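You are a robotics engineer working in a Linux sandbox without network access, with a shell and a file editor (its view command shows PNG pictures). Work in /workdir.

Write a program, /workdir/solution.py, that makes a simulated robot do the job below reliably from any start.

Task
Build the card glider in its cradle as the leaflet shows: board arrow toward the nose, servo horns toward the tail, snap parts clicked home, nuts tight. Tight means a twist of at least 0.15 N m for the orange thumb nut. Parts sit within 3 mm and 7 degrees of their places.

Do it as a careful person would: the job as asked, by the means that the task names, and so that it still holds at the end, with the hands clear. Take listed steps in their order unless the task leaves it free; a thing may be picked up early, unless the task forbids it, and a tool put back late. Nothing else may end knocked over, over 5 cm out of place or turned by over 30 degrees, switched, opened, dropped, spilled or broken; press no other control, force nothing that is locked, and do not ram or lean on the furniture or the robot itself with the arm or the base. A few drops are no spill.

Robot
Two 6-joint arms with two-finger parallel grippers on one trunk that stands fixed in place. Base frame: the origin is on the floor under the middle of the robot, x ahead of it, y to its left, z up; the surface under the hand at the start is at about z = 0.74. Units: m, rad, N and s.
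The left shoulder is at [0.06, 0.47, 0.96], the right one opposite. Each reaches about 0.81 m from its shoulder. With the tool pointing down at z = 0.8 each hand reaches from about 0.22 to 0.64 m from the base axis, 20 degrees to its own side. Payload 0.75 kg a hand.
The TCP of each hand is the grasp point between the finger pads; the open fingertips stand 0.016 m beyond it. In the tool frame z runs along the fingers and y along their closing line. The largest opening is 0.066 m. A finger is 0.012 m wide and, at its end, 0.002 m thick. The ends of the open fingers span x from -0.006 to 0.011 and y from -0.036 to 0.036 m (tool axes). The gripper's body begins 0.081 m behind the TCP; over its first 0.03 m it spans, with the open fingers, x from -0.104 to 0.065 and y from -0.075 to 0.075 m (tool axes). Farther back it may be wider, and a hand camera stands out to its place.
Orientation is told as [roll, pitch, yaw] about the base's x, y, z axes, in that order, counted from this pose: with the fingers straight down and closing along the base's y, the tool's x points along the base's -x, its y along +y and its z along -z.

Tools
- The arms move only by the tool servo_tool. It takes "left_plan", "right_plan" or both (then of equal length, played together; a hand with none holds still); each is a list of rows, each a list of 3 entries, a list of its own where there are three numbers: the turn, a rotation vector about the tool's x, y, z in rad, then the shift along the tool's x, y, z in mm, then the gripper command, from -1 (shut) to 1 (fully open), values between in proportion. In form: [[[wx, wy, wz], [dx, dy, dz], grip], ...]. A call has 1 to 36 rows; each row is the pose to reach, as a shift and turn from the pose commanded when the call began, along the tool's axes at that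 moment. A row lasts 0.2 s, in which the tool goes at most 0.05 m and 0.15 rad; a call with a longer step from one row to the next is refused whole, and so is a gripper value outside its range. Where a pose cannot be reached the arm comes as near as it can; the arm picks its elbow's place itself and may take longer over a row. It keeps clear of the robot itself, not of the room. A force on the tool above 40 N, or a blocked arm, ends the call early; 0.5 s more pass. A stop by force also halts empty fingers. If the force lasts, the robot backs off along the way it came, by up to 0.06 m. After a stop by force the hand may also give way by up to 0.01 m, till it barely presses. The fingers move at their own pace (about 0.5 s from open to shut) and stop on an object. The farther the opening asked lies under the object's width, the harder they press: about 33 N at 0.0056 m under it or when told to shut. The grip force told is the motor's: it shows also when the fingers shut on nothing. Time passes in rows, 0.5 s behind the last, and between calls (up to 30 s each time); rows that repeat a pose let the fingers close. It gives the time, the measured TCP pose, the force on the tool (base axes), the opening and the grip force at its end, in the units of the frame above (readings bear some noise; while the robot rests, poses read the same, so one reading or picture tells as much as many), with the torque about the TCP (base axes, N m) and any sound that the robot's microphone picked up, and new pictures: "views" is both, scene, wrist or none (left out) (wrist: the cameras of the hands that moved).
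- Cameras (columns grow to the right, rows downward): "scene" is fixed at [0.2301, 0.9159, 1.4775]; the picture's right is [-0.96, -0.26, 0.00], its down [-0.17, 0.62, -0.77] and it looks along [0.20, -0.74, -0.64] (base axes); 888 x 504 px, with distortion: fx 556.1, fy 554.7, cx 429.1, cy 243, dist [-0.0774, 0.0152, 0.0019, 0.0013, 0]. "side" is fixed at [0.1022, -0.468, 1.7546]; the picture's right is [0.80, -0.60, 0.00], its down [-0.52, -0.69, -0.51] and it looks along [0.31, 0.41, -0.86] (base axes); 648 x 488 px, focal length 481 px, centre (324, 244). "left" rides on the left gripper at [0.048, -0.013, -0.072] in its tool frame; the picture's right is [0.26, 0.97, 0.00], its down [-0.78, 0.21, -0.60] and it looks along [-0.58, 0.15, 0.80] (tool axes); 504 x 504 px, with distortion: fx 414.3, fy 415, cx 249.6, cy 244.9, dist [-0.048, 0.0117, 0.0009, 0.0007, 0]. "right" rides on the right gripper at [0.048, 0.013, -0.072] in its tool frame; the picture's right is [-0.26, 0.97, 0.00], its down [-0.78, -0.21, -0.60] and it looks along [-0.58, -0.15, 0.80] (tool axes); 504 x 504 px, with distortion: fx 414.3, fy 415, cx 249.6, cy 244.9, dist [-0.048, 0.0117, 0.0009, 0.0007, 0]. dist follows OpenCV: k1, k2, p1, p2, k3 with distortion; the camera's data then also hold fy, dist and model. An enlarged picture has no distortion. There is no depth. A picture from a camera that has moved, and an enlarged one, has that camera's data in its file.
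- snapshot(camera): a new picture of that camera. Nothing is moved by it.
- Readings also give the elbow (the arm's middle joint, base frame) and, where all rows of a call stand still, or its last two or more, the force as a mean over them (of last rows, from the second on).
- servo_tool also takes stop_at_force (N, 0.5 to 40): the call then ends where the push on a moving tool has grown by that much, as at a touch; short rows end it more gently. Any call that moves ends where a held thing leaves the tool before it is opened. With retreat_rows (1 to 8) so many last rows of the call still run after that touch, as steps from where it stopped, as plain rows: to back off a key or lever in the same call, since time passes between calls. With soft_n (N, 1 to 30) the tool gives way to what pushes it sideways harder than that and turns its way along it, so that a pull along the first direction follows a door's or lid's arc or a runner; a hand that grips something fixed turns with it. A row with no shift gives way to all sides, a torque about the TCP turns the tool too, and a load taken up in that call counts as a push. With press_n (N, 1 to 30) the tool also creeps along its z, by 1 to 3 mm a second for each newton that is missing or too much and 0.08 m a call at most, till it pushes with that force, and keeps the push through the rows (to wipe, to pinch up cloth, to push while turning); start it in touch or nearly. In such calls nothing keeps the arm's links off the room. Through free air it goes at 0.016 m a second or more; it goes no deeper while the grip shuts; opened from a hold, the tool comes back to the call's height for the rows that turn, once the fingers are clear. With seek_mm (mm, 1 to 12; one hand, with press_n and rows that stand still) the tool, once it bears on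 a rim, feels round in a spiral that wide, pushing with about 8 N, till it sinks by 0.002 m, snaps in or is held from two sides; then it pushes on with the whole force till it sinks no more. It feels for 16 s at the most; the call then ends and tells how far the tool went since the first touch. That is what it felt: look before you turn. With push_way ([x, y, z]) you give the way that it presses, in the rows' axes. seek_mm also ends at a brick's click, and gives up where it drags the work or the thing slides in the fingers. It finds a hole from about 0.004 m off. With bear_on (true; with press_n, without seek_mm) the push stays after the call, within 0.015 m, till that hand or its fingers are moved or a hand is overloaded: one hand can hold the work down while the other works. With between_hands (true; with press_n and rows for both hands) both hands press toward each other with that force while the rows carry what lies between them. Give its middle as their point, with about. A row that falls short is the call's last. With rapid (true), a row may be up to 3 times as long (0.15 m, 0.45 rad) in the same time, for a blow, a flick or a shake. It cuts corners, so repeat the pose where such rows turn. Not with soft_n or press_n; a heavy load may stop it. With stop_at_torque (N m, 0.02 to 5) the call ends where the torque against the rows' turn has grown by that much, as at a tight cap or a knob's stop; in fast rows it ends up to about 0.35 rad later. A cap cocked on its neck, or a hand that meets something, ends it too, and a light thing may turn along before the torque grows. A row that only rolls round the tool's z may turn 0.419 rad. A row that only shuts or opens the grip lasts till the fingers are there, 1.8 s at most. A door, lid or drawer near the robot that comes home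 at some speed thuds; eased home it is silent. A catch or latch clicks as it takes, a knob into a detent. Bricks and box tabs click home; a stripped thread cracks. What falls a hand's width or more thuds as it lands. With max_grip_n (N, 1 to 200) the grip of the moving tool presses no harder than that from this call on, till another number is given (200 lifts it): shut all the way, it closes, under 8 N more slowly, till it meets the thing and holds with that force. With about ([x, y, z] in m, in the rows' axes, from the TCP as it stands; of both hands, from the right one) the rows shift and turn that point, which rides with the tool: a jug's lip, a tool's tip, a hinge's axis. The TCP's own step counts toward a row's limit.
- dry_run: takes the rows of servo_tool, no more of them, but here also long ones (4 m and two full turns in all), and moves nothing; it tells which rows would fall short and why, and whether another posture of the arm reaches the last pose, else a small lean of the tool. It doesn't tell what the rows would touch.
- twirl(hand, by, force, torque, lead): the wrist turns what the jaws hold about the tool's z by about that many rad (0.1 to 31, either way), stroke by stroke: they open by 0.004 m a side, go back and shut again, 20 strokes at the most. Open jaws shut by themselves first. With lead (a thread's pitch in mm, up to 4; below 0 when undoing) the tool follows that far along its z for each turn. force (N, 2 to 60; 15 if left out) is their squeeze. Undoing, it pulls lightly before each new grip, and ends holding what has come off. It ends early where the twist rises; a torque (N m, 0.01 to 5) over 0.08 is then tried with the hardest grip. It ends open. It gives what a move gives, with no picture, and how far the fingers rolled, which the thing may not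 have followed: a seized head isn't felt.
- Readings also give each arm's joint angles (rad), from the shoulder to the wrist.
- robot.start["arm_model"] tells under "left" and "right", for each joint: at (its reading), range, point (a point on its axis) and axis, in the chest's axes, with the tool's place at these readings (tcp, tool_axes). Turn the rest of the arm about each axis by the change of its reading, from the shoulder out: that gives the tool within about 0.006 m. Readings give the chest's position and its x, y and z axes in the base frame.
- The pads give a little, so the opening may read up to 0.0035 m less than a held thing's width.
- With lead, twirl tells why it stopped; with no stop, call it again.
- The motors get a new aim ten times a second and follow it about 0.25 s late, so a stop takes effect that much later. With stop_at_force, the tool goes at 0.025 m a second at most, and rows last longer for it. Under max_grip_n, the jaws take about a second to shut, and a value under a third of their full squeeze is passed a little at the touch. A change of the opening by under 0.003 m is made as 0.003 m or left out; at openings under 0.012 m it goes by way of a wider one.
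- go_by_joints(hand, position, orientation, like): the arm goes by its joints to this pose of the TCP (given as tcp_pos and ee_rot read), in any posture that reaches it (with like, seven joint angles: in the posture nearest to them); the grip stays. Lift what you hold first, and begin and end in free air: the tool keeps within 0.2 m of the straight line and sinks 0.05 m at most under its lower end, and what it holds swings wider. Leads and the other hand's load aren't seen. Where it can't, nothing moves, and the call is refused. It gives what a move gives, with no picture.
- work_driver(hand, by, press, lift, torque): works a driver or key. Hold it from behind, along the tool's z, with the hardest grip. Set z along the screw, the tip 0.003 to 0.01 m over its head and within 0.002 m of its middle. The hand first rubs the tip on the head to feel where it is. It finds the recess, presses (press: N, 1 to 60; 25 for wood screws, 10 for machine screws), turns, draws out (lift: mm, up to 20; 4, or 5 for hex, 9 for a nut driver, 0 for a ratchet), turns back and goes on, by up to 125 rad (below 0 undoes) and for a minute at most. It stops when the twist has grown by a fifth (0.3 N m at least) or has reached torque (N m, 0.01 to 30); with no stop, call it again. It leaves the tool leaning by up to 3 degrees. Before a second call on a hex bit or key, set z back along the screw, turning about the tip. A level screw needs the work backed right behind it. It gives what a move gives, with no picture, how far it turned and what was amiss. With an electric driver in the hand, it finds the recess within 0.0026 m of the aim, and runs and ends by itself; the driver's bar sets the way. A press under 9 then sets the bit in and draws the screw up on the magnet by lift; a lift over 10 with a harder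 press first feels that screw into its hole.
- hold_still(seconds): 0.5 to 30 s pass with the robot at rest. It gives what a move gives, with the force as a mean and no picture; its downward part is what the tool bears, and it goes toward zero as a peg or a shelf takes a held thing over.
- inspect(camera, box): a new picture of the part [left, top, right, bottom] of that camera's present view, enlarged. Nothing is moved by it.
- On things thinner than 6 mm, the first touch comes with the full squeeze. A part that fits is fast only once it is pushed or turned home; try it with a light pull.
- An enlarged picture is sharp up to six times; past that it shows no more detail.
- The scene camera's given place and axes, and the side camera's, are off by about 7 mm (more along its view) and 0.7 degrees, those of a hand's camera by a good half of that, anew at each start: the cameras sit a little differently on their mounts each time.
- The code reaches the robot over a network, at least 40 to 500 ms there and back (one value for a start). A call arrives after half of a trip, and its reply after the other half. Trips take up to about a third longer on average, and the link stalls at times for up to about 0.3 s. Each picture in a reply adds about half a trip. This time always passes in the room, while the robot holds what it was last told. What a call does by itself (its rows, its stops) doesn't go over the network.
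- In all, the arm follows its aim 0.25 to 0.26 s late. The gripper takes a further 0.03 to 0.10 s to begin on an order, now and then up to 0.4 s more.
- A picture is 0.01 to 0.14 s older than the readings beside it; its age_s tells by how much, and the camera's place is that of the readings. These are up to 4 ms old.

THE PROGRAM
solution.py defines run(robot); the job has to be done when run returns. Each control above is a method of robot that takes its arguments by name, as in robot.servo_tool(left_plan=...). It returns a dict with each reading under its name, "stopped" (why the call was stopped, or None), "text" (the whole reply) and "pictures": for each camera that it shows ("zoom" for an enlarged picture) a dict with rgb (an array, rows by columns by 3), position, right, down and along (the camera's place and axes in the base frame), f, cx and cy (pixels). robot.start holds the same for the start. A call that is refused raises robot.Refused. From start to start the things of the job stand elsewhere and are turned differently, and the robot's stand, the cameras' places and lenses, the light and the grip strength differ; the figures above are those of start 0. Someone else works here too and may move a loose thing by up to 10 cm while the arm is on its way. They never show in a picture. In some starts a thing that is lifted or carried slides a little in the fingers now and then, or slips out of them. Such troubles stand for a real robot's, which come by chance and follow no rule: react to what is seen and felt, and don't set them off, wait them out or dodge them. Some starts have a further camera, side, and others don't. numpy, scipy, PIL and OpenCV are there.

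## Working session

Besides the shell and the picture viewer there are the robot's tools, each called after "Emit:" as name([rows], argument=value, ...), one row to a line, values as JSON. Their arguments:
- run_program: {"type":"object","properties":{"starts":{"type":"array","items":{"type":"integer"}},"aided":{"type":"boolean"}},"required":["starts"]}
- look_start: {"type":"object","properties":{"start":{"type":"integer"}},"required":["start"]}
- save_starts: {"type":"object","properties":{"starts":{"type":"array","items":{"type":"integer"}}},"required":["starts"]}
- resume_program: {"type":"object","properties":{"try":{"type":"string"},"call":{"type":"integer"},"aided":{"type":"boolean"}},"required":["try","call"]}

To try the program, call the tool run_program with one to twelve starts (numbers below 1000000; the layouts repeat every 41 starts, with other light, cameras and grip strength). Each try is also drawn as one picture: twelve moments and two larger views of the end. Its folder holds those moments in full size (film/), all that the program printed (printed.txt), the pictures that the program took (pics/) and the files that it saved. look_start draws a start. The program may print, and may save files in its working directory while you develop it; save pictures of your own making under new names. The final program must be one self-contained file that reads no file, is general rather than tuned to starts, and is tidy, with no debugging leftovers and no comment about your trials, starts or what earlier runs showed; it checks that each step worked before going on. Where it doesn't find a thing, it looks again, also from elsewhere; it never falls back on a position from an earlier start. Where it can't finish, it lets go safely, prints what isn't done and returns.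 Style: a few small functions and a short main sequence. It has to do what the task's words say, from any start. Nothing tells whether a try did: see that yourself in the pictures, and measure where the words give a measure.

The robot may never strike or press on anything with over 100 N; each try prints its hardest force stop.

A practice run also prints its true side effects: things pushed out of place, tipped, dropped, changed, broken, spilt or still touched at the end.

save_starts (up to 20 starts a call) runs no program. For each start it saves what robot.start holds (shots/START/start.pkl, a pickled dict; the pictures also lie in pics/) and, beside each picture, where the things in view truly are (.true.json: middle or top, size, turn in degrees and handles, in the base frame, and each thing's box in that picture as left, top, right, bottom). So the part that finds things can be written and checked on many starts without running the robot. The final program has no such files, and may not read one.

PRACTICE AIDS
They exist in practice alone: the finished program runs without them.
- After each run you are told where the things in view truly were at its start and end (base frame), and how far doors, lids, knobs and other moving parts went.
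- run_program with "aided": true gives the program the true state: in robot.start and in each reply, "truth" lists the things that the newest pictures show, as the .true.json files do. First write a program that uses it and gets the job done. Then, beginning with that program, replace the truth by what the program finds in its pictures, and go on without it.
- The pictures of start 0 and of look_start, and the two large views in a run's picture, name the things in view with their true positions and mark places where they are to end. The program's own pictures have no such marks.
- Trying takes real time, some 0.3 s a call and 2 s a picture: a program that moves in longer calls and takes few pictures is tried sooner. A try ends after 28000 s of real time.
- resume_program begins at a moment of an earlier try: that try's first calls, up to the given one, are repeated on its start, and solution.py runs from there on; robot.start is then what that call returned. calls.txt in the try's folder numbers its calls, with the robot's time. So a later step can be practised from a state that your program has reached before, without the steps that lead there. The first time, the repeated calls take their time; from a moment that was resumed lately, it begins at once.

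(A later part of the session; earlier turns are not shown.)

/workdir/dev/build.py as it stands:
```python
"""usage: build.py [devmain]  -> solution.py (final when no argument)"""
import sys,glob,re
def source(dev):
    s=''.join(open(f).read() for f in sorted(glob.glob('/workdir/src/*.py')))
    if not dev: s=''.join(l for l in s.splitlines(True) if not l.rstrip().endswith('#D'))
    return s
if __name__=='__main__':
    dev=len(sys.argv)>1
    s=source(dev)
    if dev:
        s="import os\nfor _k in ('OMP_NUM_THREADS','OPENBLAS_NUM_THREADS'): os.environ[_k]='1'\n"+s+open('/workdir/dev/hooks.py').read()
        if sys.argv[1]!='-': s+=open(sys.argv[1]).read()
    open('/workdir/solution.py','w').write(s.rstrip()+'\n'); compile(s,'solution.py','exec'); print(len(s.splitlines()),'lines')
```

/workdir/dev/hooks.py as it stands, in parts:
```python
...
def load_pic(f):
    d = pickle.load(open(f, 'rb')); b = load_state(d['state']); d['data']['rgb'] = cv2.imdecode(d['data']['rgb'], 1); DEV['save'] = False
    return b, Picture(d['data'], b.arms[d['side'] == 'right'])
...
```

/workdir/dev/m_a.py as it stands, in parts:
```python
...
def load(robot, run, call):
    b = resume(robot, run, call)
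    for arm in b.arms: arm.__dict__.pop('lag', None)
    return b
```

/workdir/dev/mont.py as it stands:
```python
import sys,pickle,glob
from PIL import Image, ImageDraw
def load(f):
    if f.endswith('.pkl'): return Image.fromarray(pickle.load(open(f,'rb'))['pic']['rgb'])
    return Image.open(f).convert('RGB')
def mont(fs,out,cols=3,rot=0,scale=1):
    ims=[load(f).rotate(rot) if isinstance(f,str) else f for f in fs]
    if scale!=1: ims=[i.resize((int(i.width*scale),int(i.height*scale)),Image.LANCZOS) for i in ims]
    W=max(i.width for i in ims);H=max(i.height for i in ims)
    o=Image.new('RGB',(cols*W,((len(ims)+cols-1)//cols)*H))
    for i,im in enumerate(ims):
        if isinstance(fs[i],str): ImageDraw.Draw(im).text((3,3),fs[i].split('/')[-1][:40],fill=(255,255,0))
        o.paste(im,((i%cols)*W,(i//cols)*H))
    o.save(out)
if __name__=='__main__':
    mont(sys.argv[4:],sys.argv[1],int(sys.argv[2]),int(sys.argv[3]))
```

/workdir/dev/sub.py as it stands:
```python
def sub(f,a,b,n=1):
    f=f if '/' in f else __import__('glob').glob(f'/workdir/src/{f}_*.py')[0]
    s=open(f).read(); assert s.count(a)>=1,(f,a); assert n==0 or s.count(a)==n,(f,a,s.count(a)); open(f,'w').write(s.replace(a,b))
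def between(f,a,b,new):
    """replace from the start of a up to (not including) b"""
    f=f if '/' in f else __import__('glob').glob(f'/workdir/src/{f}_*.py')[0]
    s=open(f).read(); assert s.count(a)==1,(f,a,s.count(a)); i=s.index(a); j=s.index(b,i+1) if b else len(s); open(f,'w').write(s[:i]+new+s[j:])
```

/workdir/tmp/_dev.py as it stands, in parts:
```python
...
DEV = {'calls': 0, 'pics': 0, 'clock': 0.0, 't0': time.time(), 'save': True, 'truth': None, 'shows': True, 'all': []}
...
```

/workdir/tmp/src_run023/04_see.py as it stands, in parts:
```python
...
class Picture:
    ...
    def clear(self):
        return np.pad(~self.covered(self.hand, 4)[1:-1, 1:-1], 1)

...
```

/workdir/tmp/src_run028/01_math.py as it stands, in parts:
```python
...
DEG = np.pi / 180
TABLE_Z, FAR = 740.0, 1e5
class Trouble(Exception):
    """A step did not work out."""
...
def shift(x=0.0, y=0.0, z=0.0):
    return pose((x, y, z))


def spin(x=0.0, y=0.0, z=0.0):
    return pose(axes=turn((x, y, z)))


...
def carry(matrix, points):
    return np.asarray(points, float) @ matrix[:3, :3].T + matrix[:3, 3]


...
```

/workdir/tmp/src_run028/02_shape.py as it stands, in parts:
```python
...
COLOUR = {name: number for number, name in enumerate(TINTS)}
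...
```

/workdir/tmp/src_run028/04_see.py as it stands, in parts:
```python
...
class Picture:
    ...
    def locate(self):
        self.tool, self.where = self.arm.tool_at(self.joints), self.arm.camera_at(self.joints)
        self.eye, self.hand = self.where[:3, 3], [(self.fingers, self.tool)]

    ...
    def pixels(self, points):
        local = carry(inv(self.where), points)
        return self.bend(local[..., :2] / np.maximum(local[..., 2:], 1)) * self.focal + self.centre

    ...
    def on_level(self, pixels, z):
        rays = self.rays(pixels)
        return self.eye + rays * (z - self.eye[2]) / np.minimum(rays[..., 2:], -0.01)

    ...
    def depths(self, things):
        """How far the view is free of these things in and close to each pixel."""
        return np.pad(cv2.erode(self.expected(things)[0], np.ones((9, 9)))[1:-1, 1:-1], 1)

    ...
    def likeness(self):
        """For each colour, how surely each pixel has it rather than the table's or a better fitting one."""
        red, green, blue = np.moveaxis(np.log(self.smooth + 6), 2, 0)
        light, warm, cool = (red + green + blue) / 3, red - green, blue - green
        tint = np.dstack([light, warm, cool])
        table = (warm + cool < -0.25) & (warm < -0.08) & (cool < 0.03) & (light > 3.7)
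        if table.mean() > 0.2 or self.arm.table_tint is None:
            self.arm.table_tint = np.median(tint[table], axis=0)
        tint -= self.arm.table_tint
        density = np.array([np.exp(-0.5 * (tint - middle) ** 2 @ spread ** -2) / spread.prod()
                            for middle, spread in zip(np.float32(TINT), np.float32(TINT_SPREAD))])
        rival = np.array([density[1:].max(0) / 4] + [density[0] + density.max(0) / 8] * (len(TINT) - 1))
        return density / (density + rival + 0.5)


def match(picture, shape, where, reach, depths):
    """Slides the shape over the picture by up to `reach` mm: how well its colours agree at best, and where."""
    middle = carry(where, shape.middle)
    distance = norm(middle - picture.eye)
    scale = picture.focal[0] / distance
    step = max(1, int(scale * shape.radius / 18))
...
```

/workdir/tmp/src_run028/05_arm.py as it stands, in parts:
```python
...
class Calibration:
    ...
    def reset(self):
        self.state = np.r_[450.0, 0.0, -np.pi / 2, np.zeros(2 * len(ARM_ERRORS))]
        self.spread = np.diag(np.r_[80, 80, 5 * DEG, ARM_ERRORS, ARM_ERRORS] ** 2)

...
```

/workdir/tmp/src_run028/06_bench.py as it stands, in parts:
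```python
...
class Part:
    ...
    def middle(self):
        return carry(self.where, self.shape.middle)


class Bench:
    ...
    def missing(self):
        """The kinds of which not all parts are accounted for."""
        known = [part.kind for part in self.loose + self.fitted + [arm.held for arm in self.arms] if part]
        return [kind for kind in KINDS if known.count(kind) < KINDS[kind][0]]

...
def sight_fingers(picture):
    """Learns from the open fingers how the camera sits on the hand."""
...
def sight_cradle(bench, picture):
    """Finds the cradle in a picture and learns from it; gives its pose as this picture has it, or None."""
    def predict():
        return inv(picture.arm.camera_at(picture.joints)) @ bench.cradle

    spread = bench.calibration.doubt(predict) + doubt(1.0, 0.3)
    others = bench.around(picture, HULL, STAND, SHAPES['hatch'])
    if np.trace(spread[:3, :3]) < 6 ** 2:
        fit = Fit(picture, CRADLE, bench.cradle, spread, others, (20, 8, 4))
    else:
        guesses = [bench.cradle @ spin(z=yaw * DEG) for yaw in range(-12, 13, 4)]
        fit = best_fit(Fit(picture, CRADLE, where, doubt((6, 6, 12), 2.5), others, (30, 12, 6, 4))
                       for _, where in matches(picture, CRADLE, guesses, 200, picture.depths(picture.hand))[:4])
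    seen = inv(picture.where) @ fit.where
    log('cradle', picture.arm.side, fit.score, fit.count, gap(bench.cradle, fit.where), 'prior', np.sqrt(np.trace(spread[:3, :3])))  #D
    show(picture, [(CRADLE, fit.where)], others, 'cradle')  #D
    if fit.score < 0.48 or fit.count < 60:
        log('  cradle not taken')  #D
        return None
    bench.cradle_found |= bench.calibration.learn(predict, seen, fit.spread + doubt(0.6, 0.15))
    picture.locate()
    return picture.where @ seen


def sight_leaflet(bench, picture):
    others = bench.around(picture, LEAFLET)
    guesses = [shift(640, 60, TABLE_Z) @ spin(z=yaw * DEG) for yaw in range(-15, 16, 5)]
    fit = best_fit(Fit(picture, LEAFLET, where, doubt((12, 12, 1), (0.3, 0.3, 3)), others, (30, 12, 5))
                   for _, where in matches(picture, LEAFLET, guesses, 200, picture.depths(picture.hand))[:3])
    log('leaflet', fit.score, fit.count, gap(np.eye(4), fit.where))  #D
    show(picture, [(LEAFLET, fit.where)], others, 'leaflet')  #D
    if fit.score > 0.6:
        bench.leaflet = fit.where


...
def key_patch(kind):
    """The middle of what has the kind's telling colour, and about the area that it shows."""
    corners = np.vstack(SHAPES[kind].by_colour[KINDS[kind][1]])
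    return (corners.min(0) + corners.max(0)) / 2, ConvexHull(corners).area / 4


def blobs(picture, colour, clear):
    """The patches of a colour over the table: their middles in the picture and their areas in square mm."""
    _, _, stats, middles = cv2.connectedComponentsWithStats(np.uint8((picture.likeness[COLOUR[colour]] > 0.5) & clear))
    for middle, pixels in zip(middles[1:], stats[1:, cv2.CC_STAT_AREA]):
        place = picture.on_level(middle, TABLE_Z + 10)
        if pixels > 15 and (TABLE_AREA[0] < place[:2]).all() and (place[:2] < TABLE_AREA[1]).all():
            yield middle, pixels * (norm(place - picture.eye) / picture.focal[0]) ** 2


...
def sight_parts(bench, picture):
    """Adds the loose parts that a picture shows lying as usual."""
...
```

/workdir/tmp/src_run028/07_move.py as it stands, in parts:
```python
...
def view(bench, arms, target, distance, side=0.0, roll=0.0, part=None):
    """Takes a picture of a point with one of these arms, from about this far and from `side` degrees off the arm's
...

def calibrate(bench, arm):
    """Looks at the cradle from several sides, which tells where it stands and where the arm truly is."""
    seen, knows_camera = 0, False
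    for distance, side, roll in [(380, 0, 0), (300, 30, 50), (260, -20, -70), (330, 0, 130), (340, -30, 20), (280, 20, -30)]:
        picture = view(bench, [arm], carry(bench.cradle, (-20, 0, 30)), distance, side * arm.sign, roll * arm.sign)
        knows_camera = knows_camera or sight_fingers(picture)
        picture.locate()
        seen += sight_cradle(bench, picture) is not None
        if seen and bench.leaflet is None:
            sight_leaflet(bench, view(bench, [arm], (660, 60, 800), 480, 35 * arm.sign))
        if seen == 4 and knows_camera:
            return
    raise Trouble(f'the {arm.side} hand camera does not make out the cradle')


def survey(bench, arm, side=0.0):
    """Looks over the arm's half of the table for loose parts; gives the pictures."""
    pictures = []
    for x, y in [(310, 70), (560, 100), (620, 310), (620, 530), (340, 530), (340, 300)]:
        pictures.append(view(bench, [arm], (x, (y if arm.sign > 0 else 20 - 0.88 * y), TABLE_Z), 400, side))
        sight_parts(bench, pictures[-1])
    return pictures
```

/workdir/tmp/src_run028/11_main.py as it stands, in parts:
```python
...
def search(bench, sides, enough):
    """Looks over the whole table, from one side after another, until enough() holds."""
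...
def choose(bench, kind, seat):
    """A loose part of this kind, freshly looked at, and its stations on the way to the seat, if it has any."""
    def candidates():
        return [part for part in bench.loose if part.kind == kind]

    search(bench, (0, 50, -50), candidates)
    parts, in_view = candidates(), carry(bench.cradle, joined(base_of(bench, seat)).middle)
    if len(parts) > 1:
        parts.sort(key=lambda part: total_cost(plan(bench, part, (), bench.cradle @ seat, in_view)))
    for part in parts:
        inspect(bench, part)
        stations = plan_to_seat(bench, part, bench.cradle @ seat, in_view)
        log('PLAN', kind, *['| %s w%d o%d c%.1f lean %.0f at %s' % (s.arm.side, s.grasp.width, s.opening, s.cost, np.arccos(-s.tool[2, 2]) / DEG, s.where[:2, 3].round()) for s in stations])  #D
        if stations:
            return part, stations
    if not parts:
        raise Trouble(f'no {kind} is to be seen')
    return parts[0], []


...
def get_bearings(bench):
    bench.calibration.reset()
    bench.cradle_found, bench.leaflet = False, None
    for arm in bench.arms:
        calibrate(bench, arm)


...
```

```bash
cd /workdir && dev/py - <<'E'
from sub import *
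sub('04', '''        return density / (density + rival + 0.5)
''', '''        return density / (density + rival + 0.5)

    @cached_property
    def table_top(self):
        """Which pixels lie within the outline of the table."""
        bare = cv2.erode(np.uint8(self.likeness[0] > 0.6), np.ones((5, 5)))
        return (cv2.fillConvexPoly(bare, cv2.convexHull(cv2.findNonZero(bare)), 1) if bare.any() else bare) > 0
''')
sub('06', '''    _, _, stats, middles = cv2.connectedComponentsWithStats(np.uint8((picture.likeness[COLOUR[colour]] > 0.5) & clear))
''', '''    coloured = (picture.likeness[COLOUR[colour]] > 0.5) & clear & picture.table_top
    _, _, stats, middles = cv2.connectedComponentsWithStats(np.uint8(coloured))
''')
sub('06', '''        guesses = [bench.cradle @ spin(z=yaw * DEG) for yaw in range(-12, 13, 4)]
''', '''        guesses = [bench.cradle @ shift(x=along) @ spin(z=yaw * DEG) for yaw in range(-12, 13, 4)
                   for along in ([0] if bench.cradle_found else range(-300, 301, 150))]
''')
sub('06', '''    guesses = [shift(640, 60, TABLE_Z) @ spin(z=yaw * DEG) for yaw in range(-15, 16, 5)]
''', '''    guesses = [shift(*carry(bench.cradle, (along, 230, 0))) @ spin(z=yaw * DEG) for yaw in range(-15, 16, 5) for along in (-70, 70)]
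''')
sub('05', '''np.r_[450.0, 0.0, -np.pi / 2,''', '''np.r_[440.0, 50.0, -np.pi / 2,''')
sub('05', '''np.r_[80, 80, 5 * DEG,''', '''np.r_[80, 130, 5 * DEG,''')
between('07', 'def calibrate(bench, arm):', 'def survey(', '''def find_cradle(bench, arm):
    """Looks along the table until the cradle is seen."""
    for along in (0, -160, 160, -320, 320):
        if sight_cradle(bench, view(bench, [arm], carry(bench.cradle, (along, 0, 30)), 420)) is not None and bench.cradle_found:
            return
    raise Trouble('the cradle is not to be seen')


def calibrate(bench, arm):
    """Looks at the cradle from several sides, which tells where it stands and where the arm truly is."""
    seen, knows_camera = 0, False
    for distance, side, roll in [(380, 0, 0), (300, 30, 50), (260, -20, -70), (330, 0, 130), (340, -30, 20), (280, 20, -30)]:
        picture = view(bench, [arm], carry(bench.cradle, (-20, 0, 30)), distance, side * arm.sign, roll * arm.sign)
        knows_camera = knows_camera or sight_fingers(picture)
        picture.locate()
        seen += sight_cradle(bench, picture) is not None
        if seen and bench.leaflet is None:
            sight_leaflet(bench, view(bench, [arm], carry(bench.cradle, (0, 220, 60)), 480, 35 * arm.sign))
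        if seen == 4 and knows_camera:
            return
    raise Trouble(f'the {arm.side} hand camera does not make out the cradle')


''')
E
grep -n "def load_pic" -A22 dev/hooks.py; dev/py - <<'E'
import pickle,numpy as np
c=pickle.load(open('/workdir/tmp/cradles.pkl','rb')); l=pickle.load(open('/workdir/tmp/leaflets.pkl','rb'))
for k in sorted(c): print(k, np.round(c[k][:2]), round(np.degrees(c[k][2]),1), np.round(np.array(l[k][:2])-c[k][:2]), round(np.degrees(l[k][2])))
E
```

```text
62:def load_pic(f):
63-    d = pickle.load(open(f, 'rb')); b = load_state(d['state']); d['data']['rgb'] = cv2.imdecode(d['data']['rgb'], 1); DEV['save'] = False
64-    return b, Picture(d['data'], b.arms[d['side'] == 'right'])
65-NAMES = {'glider control board': 'board', 'glider receiver': 'receiver', 'glider battery': 'battery', 'glider tail boom': 'boom', 'glider servo': 'servo', 'card tailplane': 'tailplane', 'card tail fin': 'fin', 'left card wing': 'left wing', 'right card wing': 'right wing', 'orange thumb nut': 'nut', 'clear glider hatch': 'hatch', 'glider nose': 'nose'}
66-def truth_error(p, truth):
67-    ts = [t for t in truth if NAMES.get(t['name']) == p.kind]
68-    if not ts: return None
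69-    t = min(ts, key=lambda t: norm(1000 * np.array(t['centre']) - p.middle)); m = 360 / SYMMETRY.get(p.kind, 1)
70-    return np.r_[p.middle - 1000 * np.array(t['centre']), (np.arctan2(p.where[1, 0], p.where[0, 0]) / DEG - t['yaw'] + m / 2) % m - m / 2, np.arccos(np.clip(p.where[2, 2], -1, 1)) / DEG - t['tilt']]
71-
72-_play = Arm.play
73-TRACE = open('trace.pkl', 'ab') if '/runs/' in os.getcwd() else None
74-def _traced(self, aims, views='none', **options):
75-    before, was = self.joints, self.aim; r = _play(self, aims, views, **options)
76-    if TRACE: pickle.dump({'call': DEV['calls'], 'side': self.side, 'was': was, 'aims': np.array(aims), 'before': before, 'joints': self.joints, 'q': r[self.side + '_joint angles'], 'F': r[self.side + '_force'], 'T': r[self.side + '_ft_torque'], 'clock': r['clock'], 'opt': options, 'w': self.opening, 'tag': DEV.get('tag')}, TRACE); TRACE.flush()
77-    return r
78-Arm.play = _traced
79-def load_trace(run):
80-    out = []; f = open(f'/workdir/runs/{run}/trace.pkl', 'rb')
81-    while True:
82-        try: out.append(pickle.load(f))
83-        except EOFError: return out
84-def resume(robot, run, call):
0 [460  60] -90.0 [222.  68.] -3
1 [410  10] -90.0 [207.  39.] 6
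2 [410 -40] -90.0 [239. 122.] -1
3 [460  60] -90.0 [220. -26.] 5
4 [460 -40] -90.0 [239.  37.] 4
5 [410  10] -90.0 [265.  -7.] 0
6 [460  10] -90.0 [231. -26.] -2
7 [460  60] -90.0 [260.   7.] -2
8 [460  60] -90.0 [227.  22.] 9
9 [460 110] -90.0 [237.  57.] 5
10 [410 -90] -90.0 [247.  19.] 1
11 [410  60] -90.0 [271.  14.] 1
12 [460 -40] -90.0 [243.  48.] 0
13 [410  10] -90.0 [255.  57.] -2
14 [460  60] -90.0 [261.  39.] 2
15 [460  10] -90.0 [268.  24.] 1
16 [410  10] -90.0 [191.  87.] 3
17 [460 -40] -90.0 [256.  58.] 5
18 [410  10] -90.0 [198.  56.] 1
19 [410 110] -90.0 [254.  18.] -4
20 [460 -40] -90.0 [262.  24.] 1
21 [410 110] -90.0 [224. -47.] -1
22 [460 160] -90.0 [255. 103.] 1
23 [410 210] -90.0 [188. 167.] -1
24 [460  60] -90.0 [259.  27.] 5
25 [460  60] -90.0 [255. -37.] 3
26 [460  60] -90.0 [244.  20.] -1
27 [460  60] -90.0 [249.   2.] 1
28 [410 110] -90.0 [260. -22.] 1
29 [460  60] -90.0 [242. -46.] 6
30 [410 110] -90.0 [271.  41.] -3
31 [460 -40] -90.0 [245. -92.] 0
32 [460  60] -90.0 [255.  77.] 6
33 [410 110] -90.0 [202.  35.] 0
34 [410 110] -90.0 [243.  61.] 3
35 [460  60] -90.0 [240. -29.] -4
36 [410 110] -90.0 [232.   9.] -8
37 [460 160] -90.0 [274.  36.] 2
38 [460 110] -90.0 [239.  81.] -10
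39 [410  10] -90.0 [239.  29.] 1
```

```bash
cd /workdir && dev/py - <<'E'
from sub import *
sub('07', '''        if sight_cradle(bench, view(bench, [arm], carry(bench.cradle, (along, 0, 30)), 420)) is not None and bench.cradle_found:
            return
''', '''        sight_cradle(bench, view(bench, [arm], carry(bench.cradle, (along, 0, 30)), 420))
        if bench.cradle_found:
            return
''')
sub('11', '''    bench.cradle_found, bench.leaflet = False, None
''', '''    bench.cradle_found, bench.leaflet, bench.loose = False, None, []
    find_cradle(bench, bench.arms[0])
''')
sub('11', '''    if not parts:
        raise Trouble(f'no {kind} is to be seen')
''', '''    if not parts:
        bench.refuted.clear()
        raise Trouble(f'no {kind} is to be seen')
''')
E
cat > tmp/t50.py <<'E'
from env import *
import time
log = lambda *a: None
# first search on start 64
for i in range(3):
    b,p = load_pic(f'/workdir/runs/028_start64/rec/p{i:03d}.pkl')
    tool=p.tool
    b.calibration.state[:2]=(440,50); b.calibration.spread[1,1]=130**2
    t=time.time(); r=sight_cradle(b,p); print(i, None if r is None else r[:3,3].round(), b.cradle_found, round(time.time()-t,1))
E
timeout 300 dev/py tmp/t50.py; sed -n 1,61p dev/hooks.py
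```

```text
   5 p001     0s cradle left 0.29 621 [-199.99 -17.13 11.34 | 3.21 -2.06 0.66] prior 158.03
   5 p001     0s   cradle not taken
0 None False 2.6
   7 p002     0s cradle left 0.71 767 [-139.11 -20.78 3.47 | 3.19 -2.09 -1.30] prior 156.59
1 [407. 199. 740.] True 2.1
   9 p003     0s cradle left 0.16 601 [-108.39 -27.36 -5.35 | 2.34 2.36 1.99] prior 156.07
   9 p003     0s   cradle not taken
2 None False 1.9

# ---- dev hooks
import pickle, time, copy, sys, os
from PIL import Image
np.set_printoptions(linewidth=220, suppress=True, precision=2)
DEV = {'calls': 0, 'pics': 0, 'clock': 0.0, 't0': time.time(), 'save': True, 'truth': None, 'shows': True, 'all': []}
def fmt(x):
    if isinstance(x, np.ndarray) and x.shape == (6,): return '[%.2f %.2f %.2f | %.2f %.2f %.2f]' % tuple(np.r_[x[:3], x[3:] / DEG])
    if isinstance(x, (float, np.floating)): return '%.2f' % x
    return str(x)
def log(*a): print('%4d p%03d %5.0fs' % (DEV['calls'], DEV['pics'] - 1, DEV['clock']), *map(fmt, a), flush=True, file=LOG)
LOG = open('log.txt', 'a') if '/runs/' in os.getcwd() else sys.stdout
def overlay(picture, scene, others, k=2):
    im = cv2.resize(picture.rgb, None, fx=k, fy=k, interpolation=cv2.INTER_CUBIC)
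    for i, (sh, w) in enumerate(scene):
        e = Edges(picture, sh, w, scene[:i] + scene[i + 1:] + [o for o in others if not any(o[0] is s[0] and norm(o[1][:3, 3] - s[1][:3, 3]) < 12 for s in scene)], 4)
        for u in e.at: cv2.circle(im, tuple(int(x) for x in np.round(((u + 0.5) * k - 0.5) * 8)), 8, [(255, 0, 0), (255, 255, 0), (0, 255, 255), (255, 0, 255)][i % 4], -1, cv2.LINE_AA, 3)
    return Image.fromarray(im).rotate(180)
def show(picture, scene, others, tag):
    if DEV['shows']:
        os.makedirs('ov', exist_ok=True); overlay(picture, scene, others).save('ov/p%03d_%s.jpg' % (picture.number, tag.replace(' ', '_')), quality=85)
_pinit = Picture.__init__
def _pic(self, data, arm):
    _pinit(self, data, arm); self.rgb = np.asarray(data['rgb'], np.uint8); self.number = DEV['pics']; DEV['pics'] += 1
    if DEV['save']:
        os.makedirs('rec', exist_ok=True)
        d = dict(data); d['rgb'] = cv2.imencode('.png', self.rgb)[1]
        pickle.dump({'data': d, 'side': arm.side, 'state': dump_state(DEV['bench'])}, open('rec/p%03d.pkl' % self.number, 'wb'))
Picture.__init__ = _pic
class Spy:
    def __init__(s, robot): s.r = robot; s.start = robot.start; s.Refused = robot.Refused
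    def __getattr__(s, name):
        def call(**kw):
            r = getattr(s.r, name)(**kw); DEV['calls'] += 1; DEV['clock'] = r.get('clock', DEV['clock']); DEV['last'] = r
            if r.get('truth'): DEV['truth'] = r['truth']; DEV['all'] = [t for t in DEV['all'] if not any(t['name'] == o['name'] and norm(np.subtract(t['centre'], o['centre'])) < 0.01 for o in r['truth'])] + r['truth']
            extra = [l for l in r['text'].split('\n') if l and not l.startswith(('clock', 'left_', 'right_', 'chest', 'pictures', 'truth', 'stops so far', 'taken')) and 'joints allow a turn' not in l]
            if extra or r.get('stopped'): log('   >>', name, r.get('stopped'), ' / '.join(l for l in extra if l != r.get('stopped'))[:400])
            return r
        return call
def dump_part(p): return None if p is None else {k: v for k, v in p.__dict__.items() if k != 'shape'}
def load_part(d):
    if d is None: return None
    p = Part.__new__(Part); p.heading_checked = False; p.__dict__.update(d); p.shape = SHAPES[p.kind]; return p
def dump_state(b):
    return copy.deepcopy({'cal': b.calibration.__dict__, 'loose': [dump_part(p) for p in b.loose], 'fitted': [dump_part(p) for p in b.fitted],
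            'rest': {k: v for k, v in b.__dict__.items() if k not in ('robot', 'calibration', 'arms', 'loose', 'fitted')},
            'arms': [{k: (dump_part(v) if k == 'held' else v) for k, v in a.__dict__.items() if k not in ('robot', 'calibration', 'grasp')} | {'grasp': a.grasp and a.grasp.__dict__} for a in b.arms],
            'dev': {k: DEV[k] for k in ('calls', 'pics', 'truth')}})
def load_state(d, robot=None):
    d = copy.deepcopy(d); b = Bench.__new__(Bench); b.robot = robot; b.calibration = Calibration(); b.calibration.__dict__.update(d['cal']); b.refuted = []; b.__dict__.update(d['rest'])
    b.loose, b.fitted = [load_part(p) for p in d['loose']], [load_part(p) for p in d['fitted']]; b.arms = []
    for s in d['arms']:
        a = Arm.__new__(Arm); a.tried = []; a.halted = False; a.__dict__.update(s); a.held = load_part(a.held); a.robot = robot; g = s.get('grasp'); a.grasp = g and Grasp.__new__(Grasp); g and a.grasp.__dict__.update(g); a.calibration = b.calibration; b.arms.append(a)
    DEV.update(d['dev']); DEV['bench'] = b
    return b
def checkpoint(b, tag=''):
    os.makedirs('ck', exist_ok=True); pickle.dump(dump_state(b), open('ck/c%d.pkl' % DEV['calls'], 'wb')); log('CHECKPOINT', tag, 'real %.0f cpu %.0f' % (time.time() - DEV['t0'], time.process_time()))
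_binit = Bench.__init__
def _bench(self, robot):
    _binit(self, Spy(robot)); DEV['bench'] = self; DEV['truth'] = robot.start.get('truth')
Bench.__init__ = _bench
```

```bash
cd /workdir && cat > tmp/t51.py <<'E'
from env import *
import time,re
log = lambda *a: None
runs=sorted(glob.glob('/workdir/runs/02[568]_start*'))
ims=[]
for r in runs:
    nums=sorted(int(re.search(r'p(\d+)_',os.path.basename(f)).group(1)) for f in glob.glob(r+'/ov/*_parts.jpg'))[:12]
    if len(nums)<12 or 'start64' in r: continue
    last=load_pic(f'{r}/rec/p{nums[-1]+1:03d}.pkl')[0]
    out=[]
    for n in nums:
        b,p=load_pic(f'{r}/rec/p{n:03d}.pkl')
        top=p.table_top
        # how far the mask reaches in the room
        ys,xs=np.nonzero(top[::8,::8]); w=p.on_level(np.c_[xs,ys]*8,740)
        out.append((w[:,0].min(),w[:,0].max(),w[:,1].min(),w[:,1].max()))
        for part in last.loose:
            px=p.pixels(carry(part.where,key_patch(part.kind)[0]))
            if (px>25).all() and (px<479).all() and p.depths(p.hand)[int(px[1]),int(px[0])]>=FAR and not top[int(px[1]),int(px[0])]:
                print('  masked',os.path.basename(r),n,part.kind,px.round())
    o=np.array(out); print(os.path.basename(r),o[:,0].min().round(),o[:,1].max().round(),o[:,2].min().round(),o[:,3].max().round(),flush=True)
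E
timeout 570 dev/py tmp/t51.py
```

```text
025_start0 242.0 931.0 -504.0 728.0
025_start1 190.0 883.0 -553.0 682.0
025_start10 200.0 889.0 -657.0 577.0
025_start11 191.0 882.0 -511.0 723.0
025_start13 204.0 893.0 -557.0 680.0
025_start3 245.0 926.0 -508.0 728.0
025_start4 240.0 932.0 -603.0 634.0
025_start5 199.0 888.0 -559.0 675.0
025_start6 244.0 932.0 -556.0 679.0
025_start7 235.0 938.0 -519.0 720.0
025_start8 243.0 931.0 -510.0 723.0
025_start9 234.0 930.0 -454.0 780.0
026_start12 242.0 951.0 -616.0 620.0
026_start14 238.0 921.0 -509.0 731.0
026_start15 247.0 930.0 -557.0 676.0
026_start16 189.0 874.0 -559.0 677.0
026_start17 245.0 937.0 -604.0 630.0
026_start18 201.0 890.0 -554.0 678.0
026_start19 196.0 884.0 -457.0 777.0
026_start2 194.0 884.0 -609.0 626.0
026_start20 237.0 931.0 -603.0 632.0
026_start21 190.0 884.0 -453.0 778.0
026_start22 244.0 935.0 -412.0 822.0
026_start7 237.0 939.0 -520.0 720.0
028_start65 245.0 941.0 -505.0 730.0
028_start66 241.0 928.0 -505.0 726.0
028_start67 242.0 931.0 -509.0 726.0
028_start68 243.0 925.0 -505.0 728.0
028_start69 195.0 888.0 -464.0 775.0
028_start70 248.0 940.0 -507.0 728.0
028_start71 191.0 880.0 -454.0 780.0
028_start72 243.0 933.0 -606.0 629.0
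028_start73 248.0 932.0 -506.0 726.0
028_start74 192.0 876.0 -459.0 778.0
028_start75 191.0 881.0 -456.0 784.0
```

```bash
cd /workdir && cat > tmp/t52.py <<'E'
from env import *
r='/workdir/runs/028_start67'
b,_=load_pic(f'{r}/rec/p009.pkl')
for n in range(9,21):
    _,p=load_pic(f'{r}/rec/p{n:03d}.pkl'); DEV['shows']=False
    sight_parts(b,p)
print([(q.kind,round(q.score,2),q.middle.round()) for q in b.loose], b.missing())
E
timeout 570 dev/py tmp/t52.py | grep -E "boom|^\[" | cut -c1-900; grep -B12 -A3 "fingers missed the nut" runs/028_start66/log.txt | cut -c1-200
```

```text
  28 p010     0s   blob white [183.64 122.34] 2057.81 [('boom', 0.24), ('left wing', 0.38), ('right wing', 0.81)]
  32 p012     0s   blob white [323.31 250.84] 1729.75 [('boom', 0.29), ('left wing', 0.78), ('tailplane', 0.23)]
  49 p020     0s   blob white [198.75 162.41] 4492.05 [('boom', 0.59)]
  51 p021     0s   blob white [375.86  89.13] 6460.44 [('boom', 0.59)]
[('right wing', np.float32(0.81), array([ 354., -149.,  745.])), ('servo', np.float32(0.66), array([297.,  77., 757.])), ('servo', np.float32(0.65), array([378., 223., 757.])), ('receiver', np.float32(0.56), array([644., 114., 749.])), ('battery', np.float32(0.67), array([ 568., -275.,  750.])), ('left wing', np.float32(0.78), array([ 551., -162.,  743.])), ('nose', np.float32(0.71), array([ 423., -330.,  752.])), ('nut', np.float32(0.5), array([310., -25., 749.])), ('nut', np.float32(0.55), array([ 701., -221.,  751.])), ('board', np.float32(0.71), array([570., 276., 745.])), ('fin', np.float32(0.79), array([453., 440., 748.])), ('hatch', np.float32(0.59), array([595., 481., 753.])), ('boom', np.float32(0.59), array([261., 466., 753.])), ('tailplane', np.float32(0.8), array([372., 594., 745.])), ('servo', np.float32(0.64), array([337.,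 292., 757.])), ('servo', np.float32(0.62), array([3
 875 p124  1680s    twist -0.00 roll 26 miss [ 2.46 -4.04 10.58] [ -8.14 -16.01] w 23.40 [-15.4, 12.8, -1.8] [-0.19, -0.37, 0.06]
 878 p124  1686s    close 14 [0.50 2.80 -2.78 | 0.37 0.50 -0.02] [9.5, -9.4, -6.3]
 879 p124  1688s    close 14 [0.54 2.07 -0.49 | 0.29 0.41 -0.01] [0.6, -0.7, -6.3]
 880 p124  1689s    close 14 [0.15 0.98 -1.69 | 0.08 0.21 -0.04] [21.7, -20.8, -3.2]
 881 p124  1690s    close 0 [2.15 -0.76 3.39 | -0.04 -0.07 -0.11] [-17.7, 17.0, 1.2]
 882 p124  1692s    close 0 [2.75 -1.24 1.59 | -0.21 -0.23 -0.03] [6.8, -5.2, 3.6]
 883 p124  1693s    close 0 [1.28 0.31 0.41 | 0.16 0.13 -0.12] [-7.9, 6.7, 0.9]
 884 p124  1694s    close 0 [0.85 0.66 -0.89 | 0.29 0.25 -0.12] [6.7, -6.7, 1.8]
 885 p124  1696s    close 0 [0.71 0.78 -1.21 | 0.29 0.41 -0.14] [5.3, -5.6, 2.2]
 886 p124  1697s    close 0 [0.31 0.78 -1.30 | 0.29 0.41 -0.15] [4.9, -4.1, 3.0]
 887 p124  1698s stroke left 9 lean 13.62 [2.35 1.25 4.69 | 0.29 0.25 -0.01]
 888 p124  1702s    twist -0.00 roll -29 miss [-2.33  5.92 -8.64] [ 2.24 21.24] w 40.30 [5.1, -3.6, -3.5] [-0.26, -0.06, -0.02]
 889 p124  1704s TROUBLE the fingers missed the nut
 889 p124  1704s CHECKPOINT trouble real 3080 cpu 350
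 890 p124  1706s swing left False 35 room 21.96 wanted 19.96 out False False
 892 p125  1709s cradle left 0.81 219 [-0.27 0.08 0.68 | -0.35 0.42 0.17] prior 1.76
--
 914 p125  1746s stroke left 9 lean 15.07 [1.24 -0.86 4.17 | -0.06 -0.04 -0.03]
 915 p125  1749s    twist -0.00 roll -30 miss [-1.61  4.02 -3.94] [1.06 8.37] w 39.80 [-11.2, 11.1, -1.5] [-0.36, -0.17, -0.04]
 917 p125  1754s    twist 0.06 roll 34 miss [-1.26  3.52 -1.75] [-5.19 14.12] w 21.80 [-9.1, 7.2, 0.0] [-0.19, -0.28, 0.08]
 920 p125  1761s    close 14 [2.49 0.23 2.37 | -0.06 -0.28 0.02] [-2.2, 1.2, -5.7]
 921 p125  1762s    close 14 [1.47 0.20 2.18 | 0.10 -0.12 0.03] [22.5, -20.9, -3.7]
 922 p125  1764s    close 14 [0.69 -0.33 2.43 | -0.09 0.07 0.01] [15.3, -13.4, -5.5]
 923 p125  1765s    close 0 [0.66 -0.04 1.66 | -0.01 0.16 -0.02] [-16.3, 14.7, 3.0]
 924 p125  1766s    close 0 [1.29 -0.85 1.85 | -0.26 -0.08 -0.04] [-5.5, 4.8, 3.3]
 925 p125  1768s    close 0 [1.17 -0.72 0.35 | -0.18 0.00 -0.04] [-16.7, 14.2, 0.8]
 926 p125  1769s    close 0 [0.74 -0.19 -0.25 | -0.10 0.08 -0.04] [-15.1, 14.5, 0.8]
 927 p125  1770s stroke left 11 lean 15.29 [2.65 -1.90 6.54 | -0.29 -0.13 -0.04]
 928 p125  1773s    twist 0.01 roll -38 miss [-4.23  6.6  -8.19] [-0.1  22.64] w 39.70 [1.0, -1.1, -3.0] [-0.3, -0.07, -0.01]
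 929 p125  1776s TROUBLE the fingers missed the nut
 929 p125  1776s CHECKPOINT trouble real 3167 cpu 357
 930 p125  1778s swing left False 0 room 22.14 wanted 20 out False False
 932 p126  1781s cradle left 0.81 228 [-0.71 -0.04 0.42 | -0.17 0.14 0.13] prior 1.76
--
1010 p126  1922s    twist -0.00 roll 34 miss [-1.92  3.88 -1.89] [ 2.61 -2.23] w 21.80 [-5.9, 6.3, -1.2] [0.1, -0.04, -0.01]
1013 p126  1928s    close 14 [0.80 2.00 -0.43 | 0.14 0.11 0.23] [14.3, -12.7, -4.8]
1014 p126  1930s    close 14 [0.61 1.87 0.07 | 0.06 0.03 0.22] [0.0, 0.4, -5.1]
1015 p126  1931s    close 14 [1.06 0.33 2.56 | -0.06 -0.10 0.19] [-2.8, 3.7, -4.3]
1016 p126  1933s    close 14 [0.07 -0.74 3.17 | -0.36 0.08 -0.25] [11.9, -10.6, -1.9]
1017 p126  1934s    close 0 [0.15 -0.20 2.90 | -0.21 0.08 -0.02] [-15.9, 15.6, 2.1]
1018 p126  1935s    close 0 [2.61 -0.30 1.88 | -0.02 -0.44 -0.13] [-18.4, 17.3, 1.0]
1019 p126  1937s    close 0 [2.27 -0.30 1.37 | -0.07 -0.26 0.35] [-8.2, 8.9, 1.4]
1020 p126  1938s    close 0 [0.63 -0.24 -1.08 | -0.01 0.12 -0.11] [3.7, -3.3, 2.6]
1021 p126  1939s stroke left 11 lean 14.60 [4.29 -2.35 8.70 | -0.48 -0.37 -0.10]
1022 p126  1942s    twist -0.03 roll -37 miss [ -5.3    7.21 -11.09] [ 1.7  28.34] w 39.80 [10.8, -9.8, -2.3] [-0.07, 0.15, -0.02]
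1023 p126  1946s    >> servo_tool stopped in row 1 (left hand): the held thing left the tool; the commanded pose is now the measured one 
1024 p126  1946s TROUBLE the fingers missed the nut
1024 p126  1946s CHECKPOINT trouble real 3375 cpu 368
1025 p126  1948s swing left False 0 room 22.18 wanted 20 out False False
1027 p127  1951s cradle left 0.84 219 [0.25 0.48 0.27 | -0.07 0.09 0.04] prior 1.76
```

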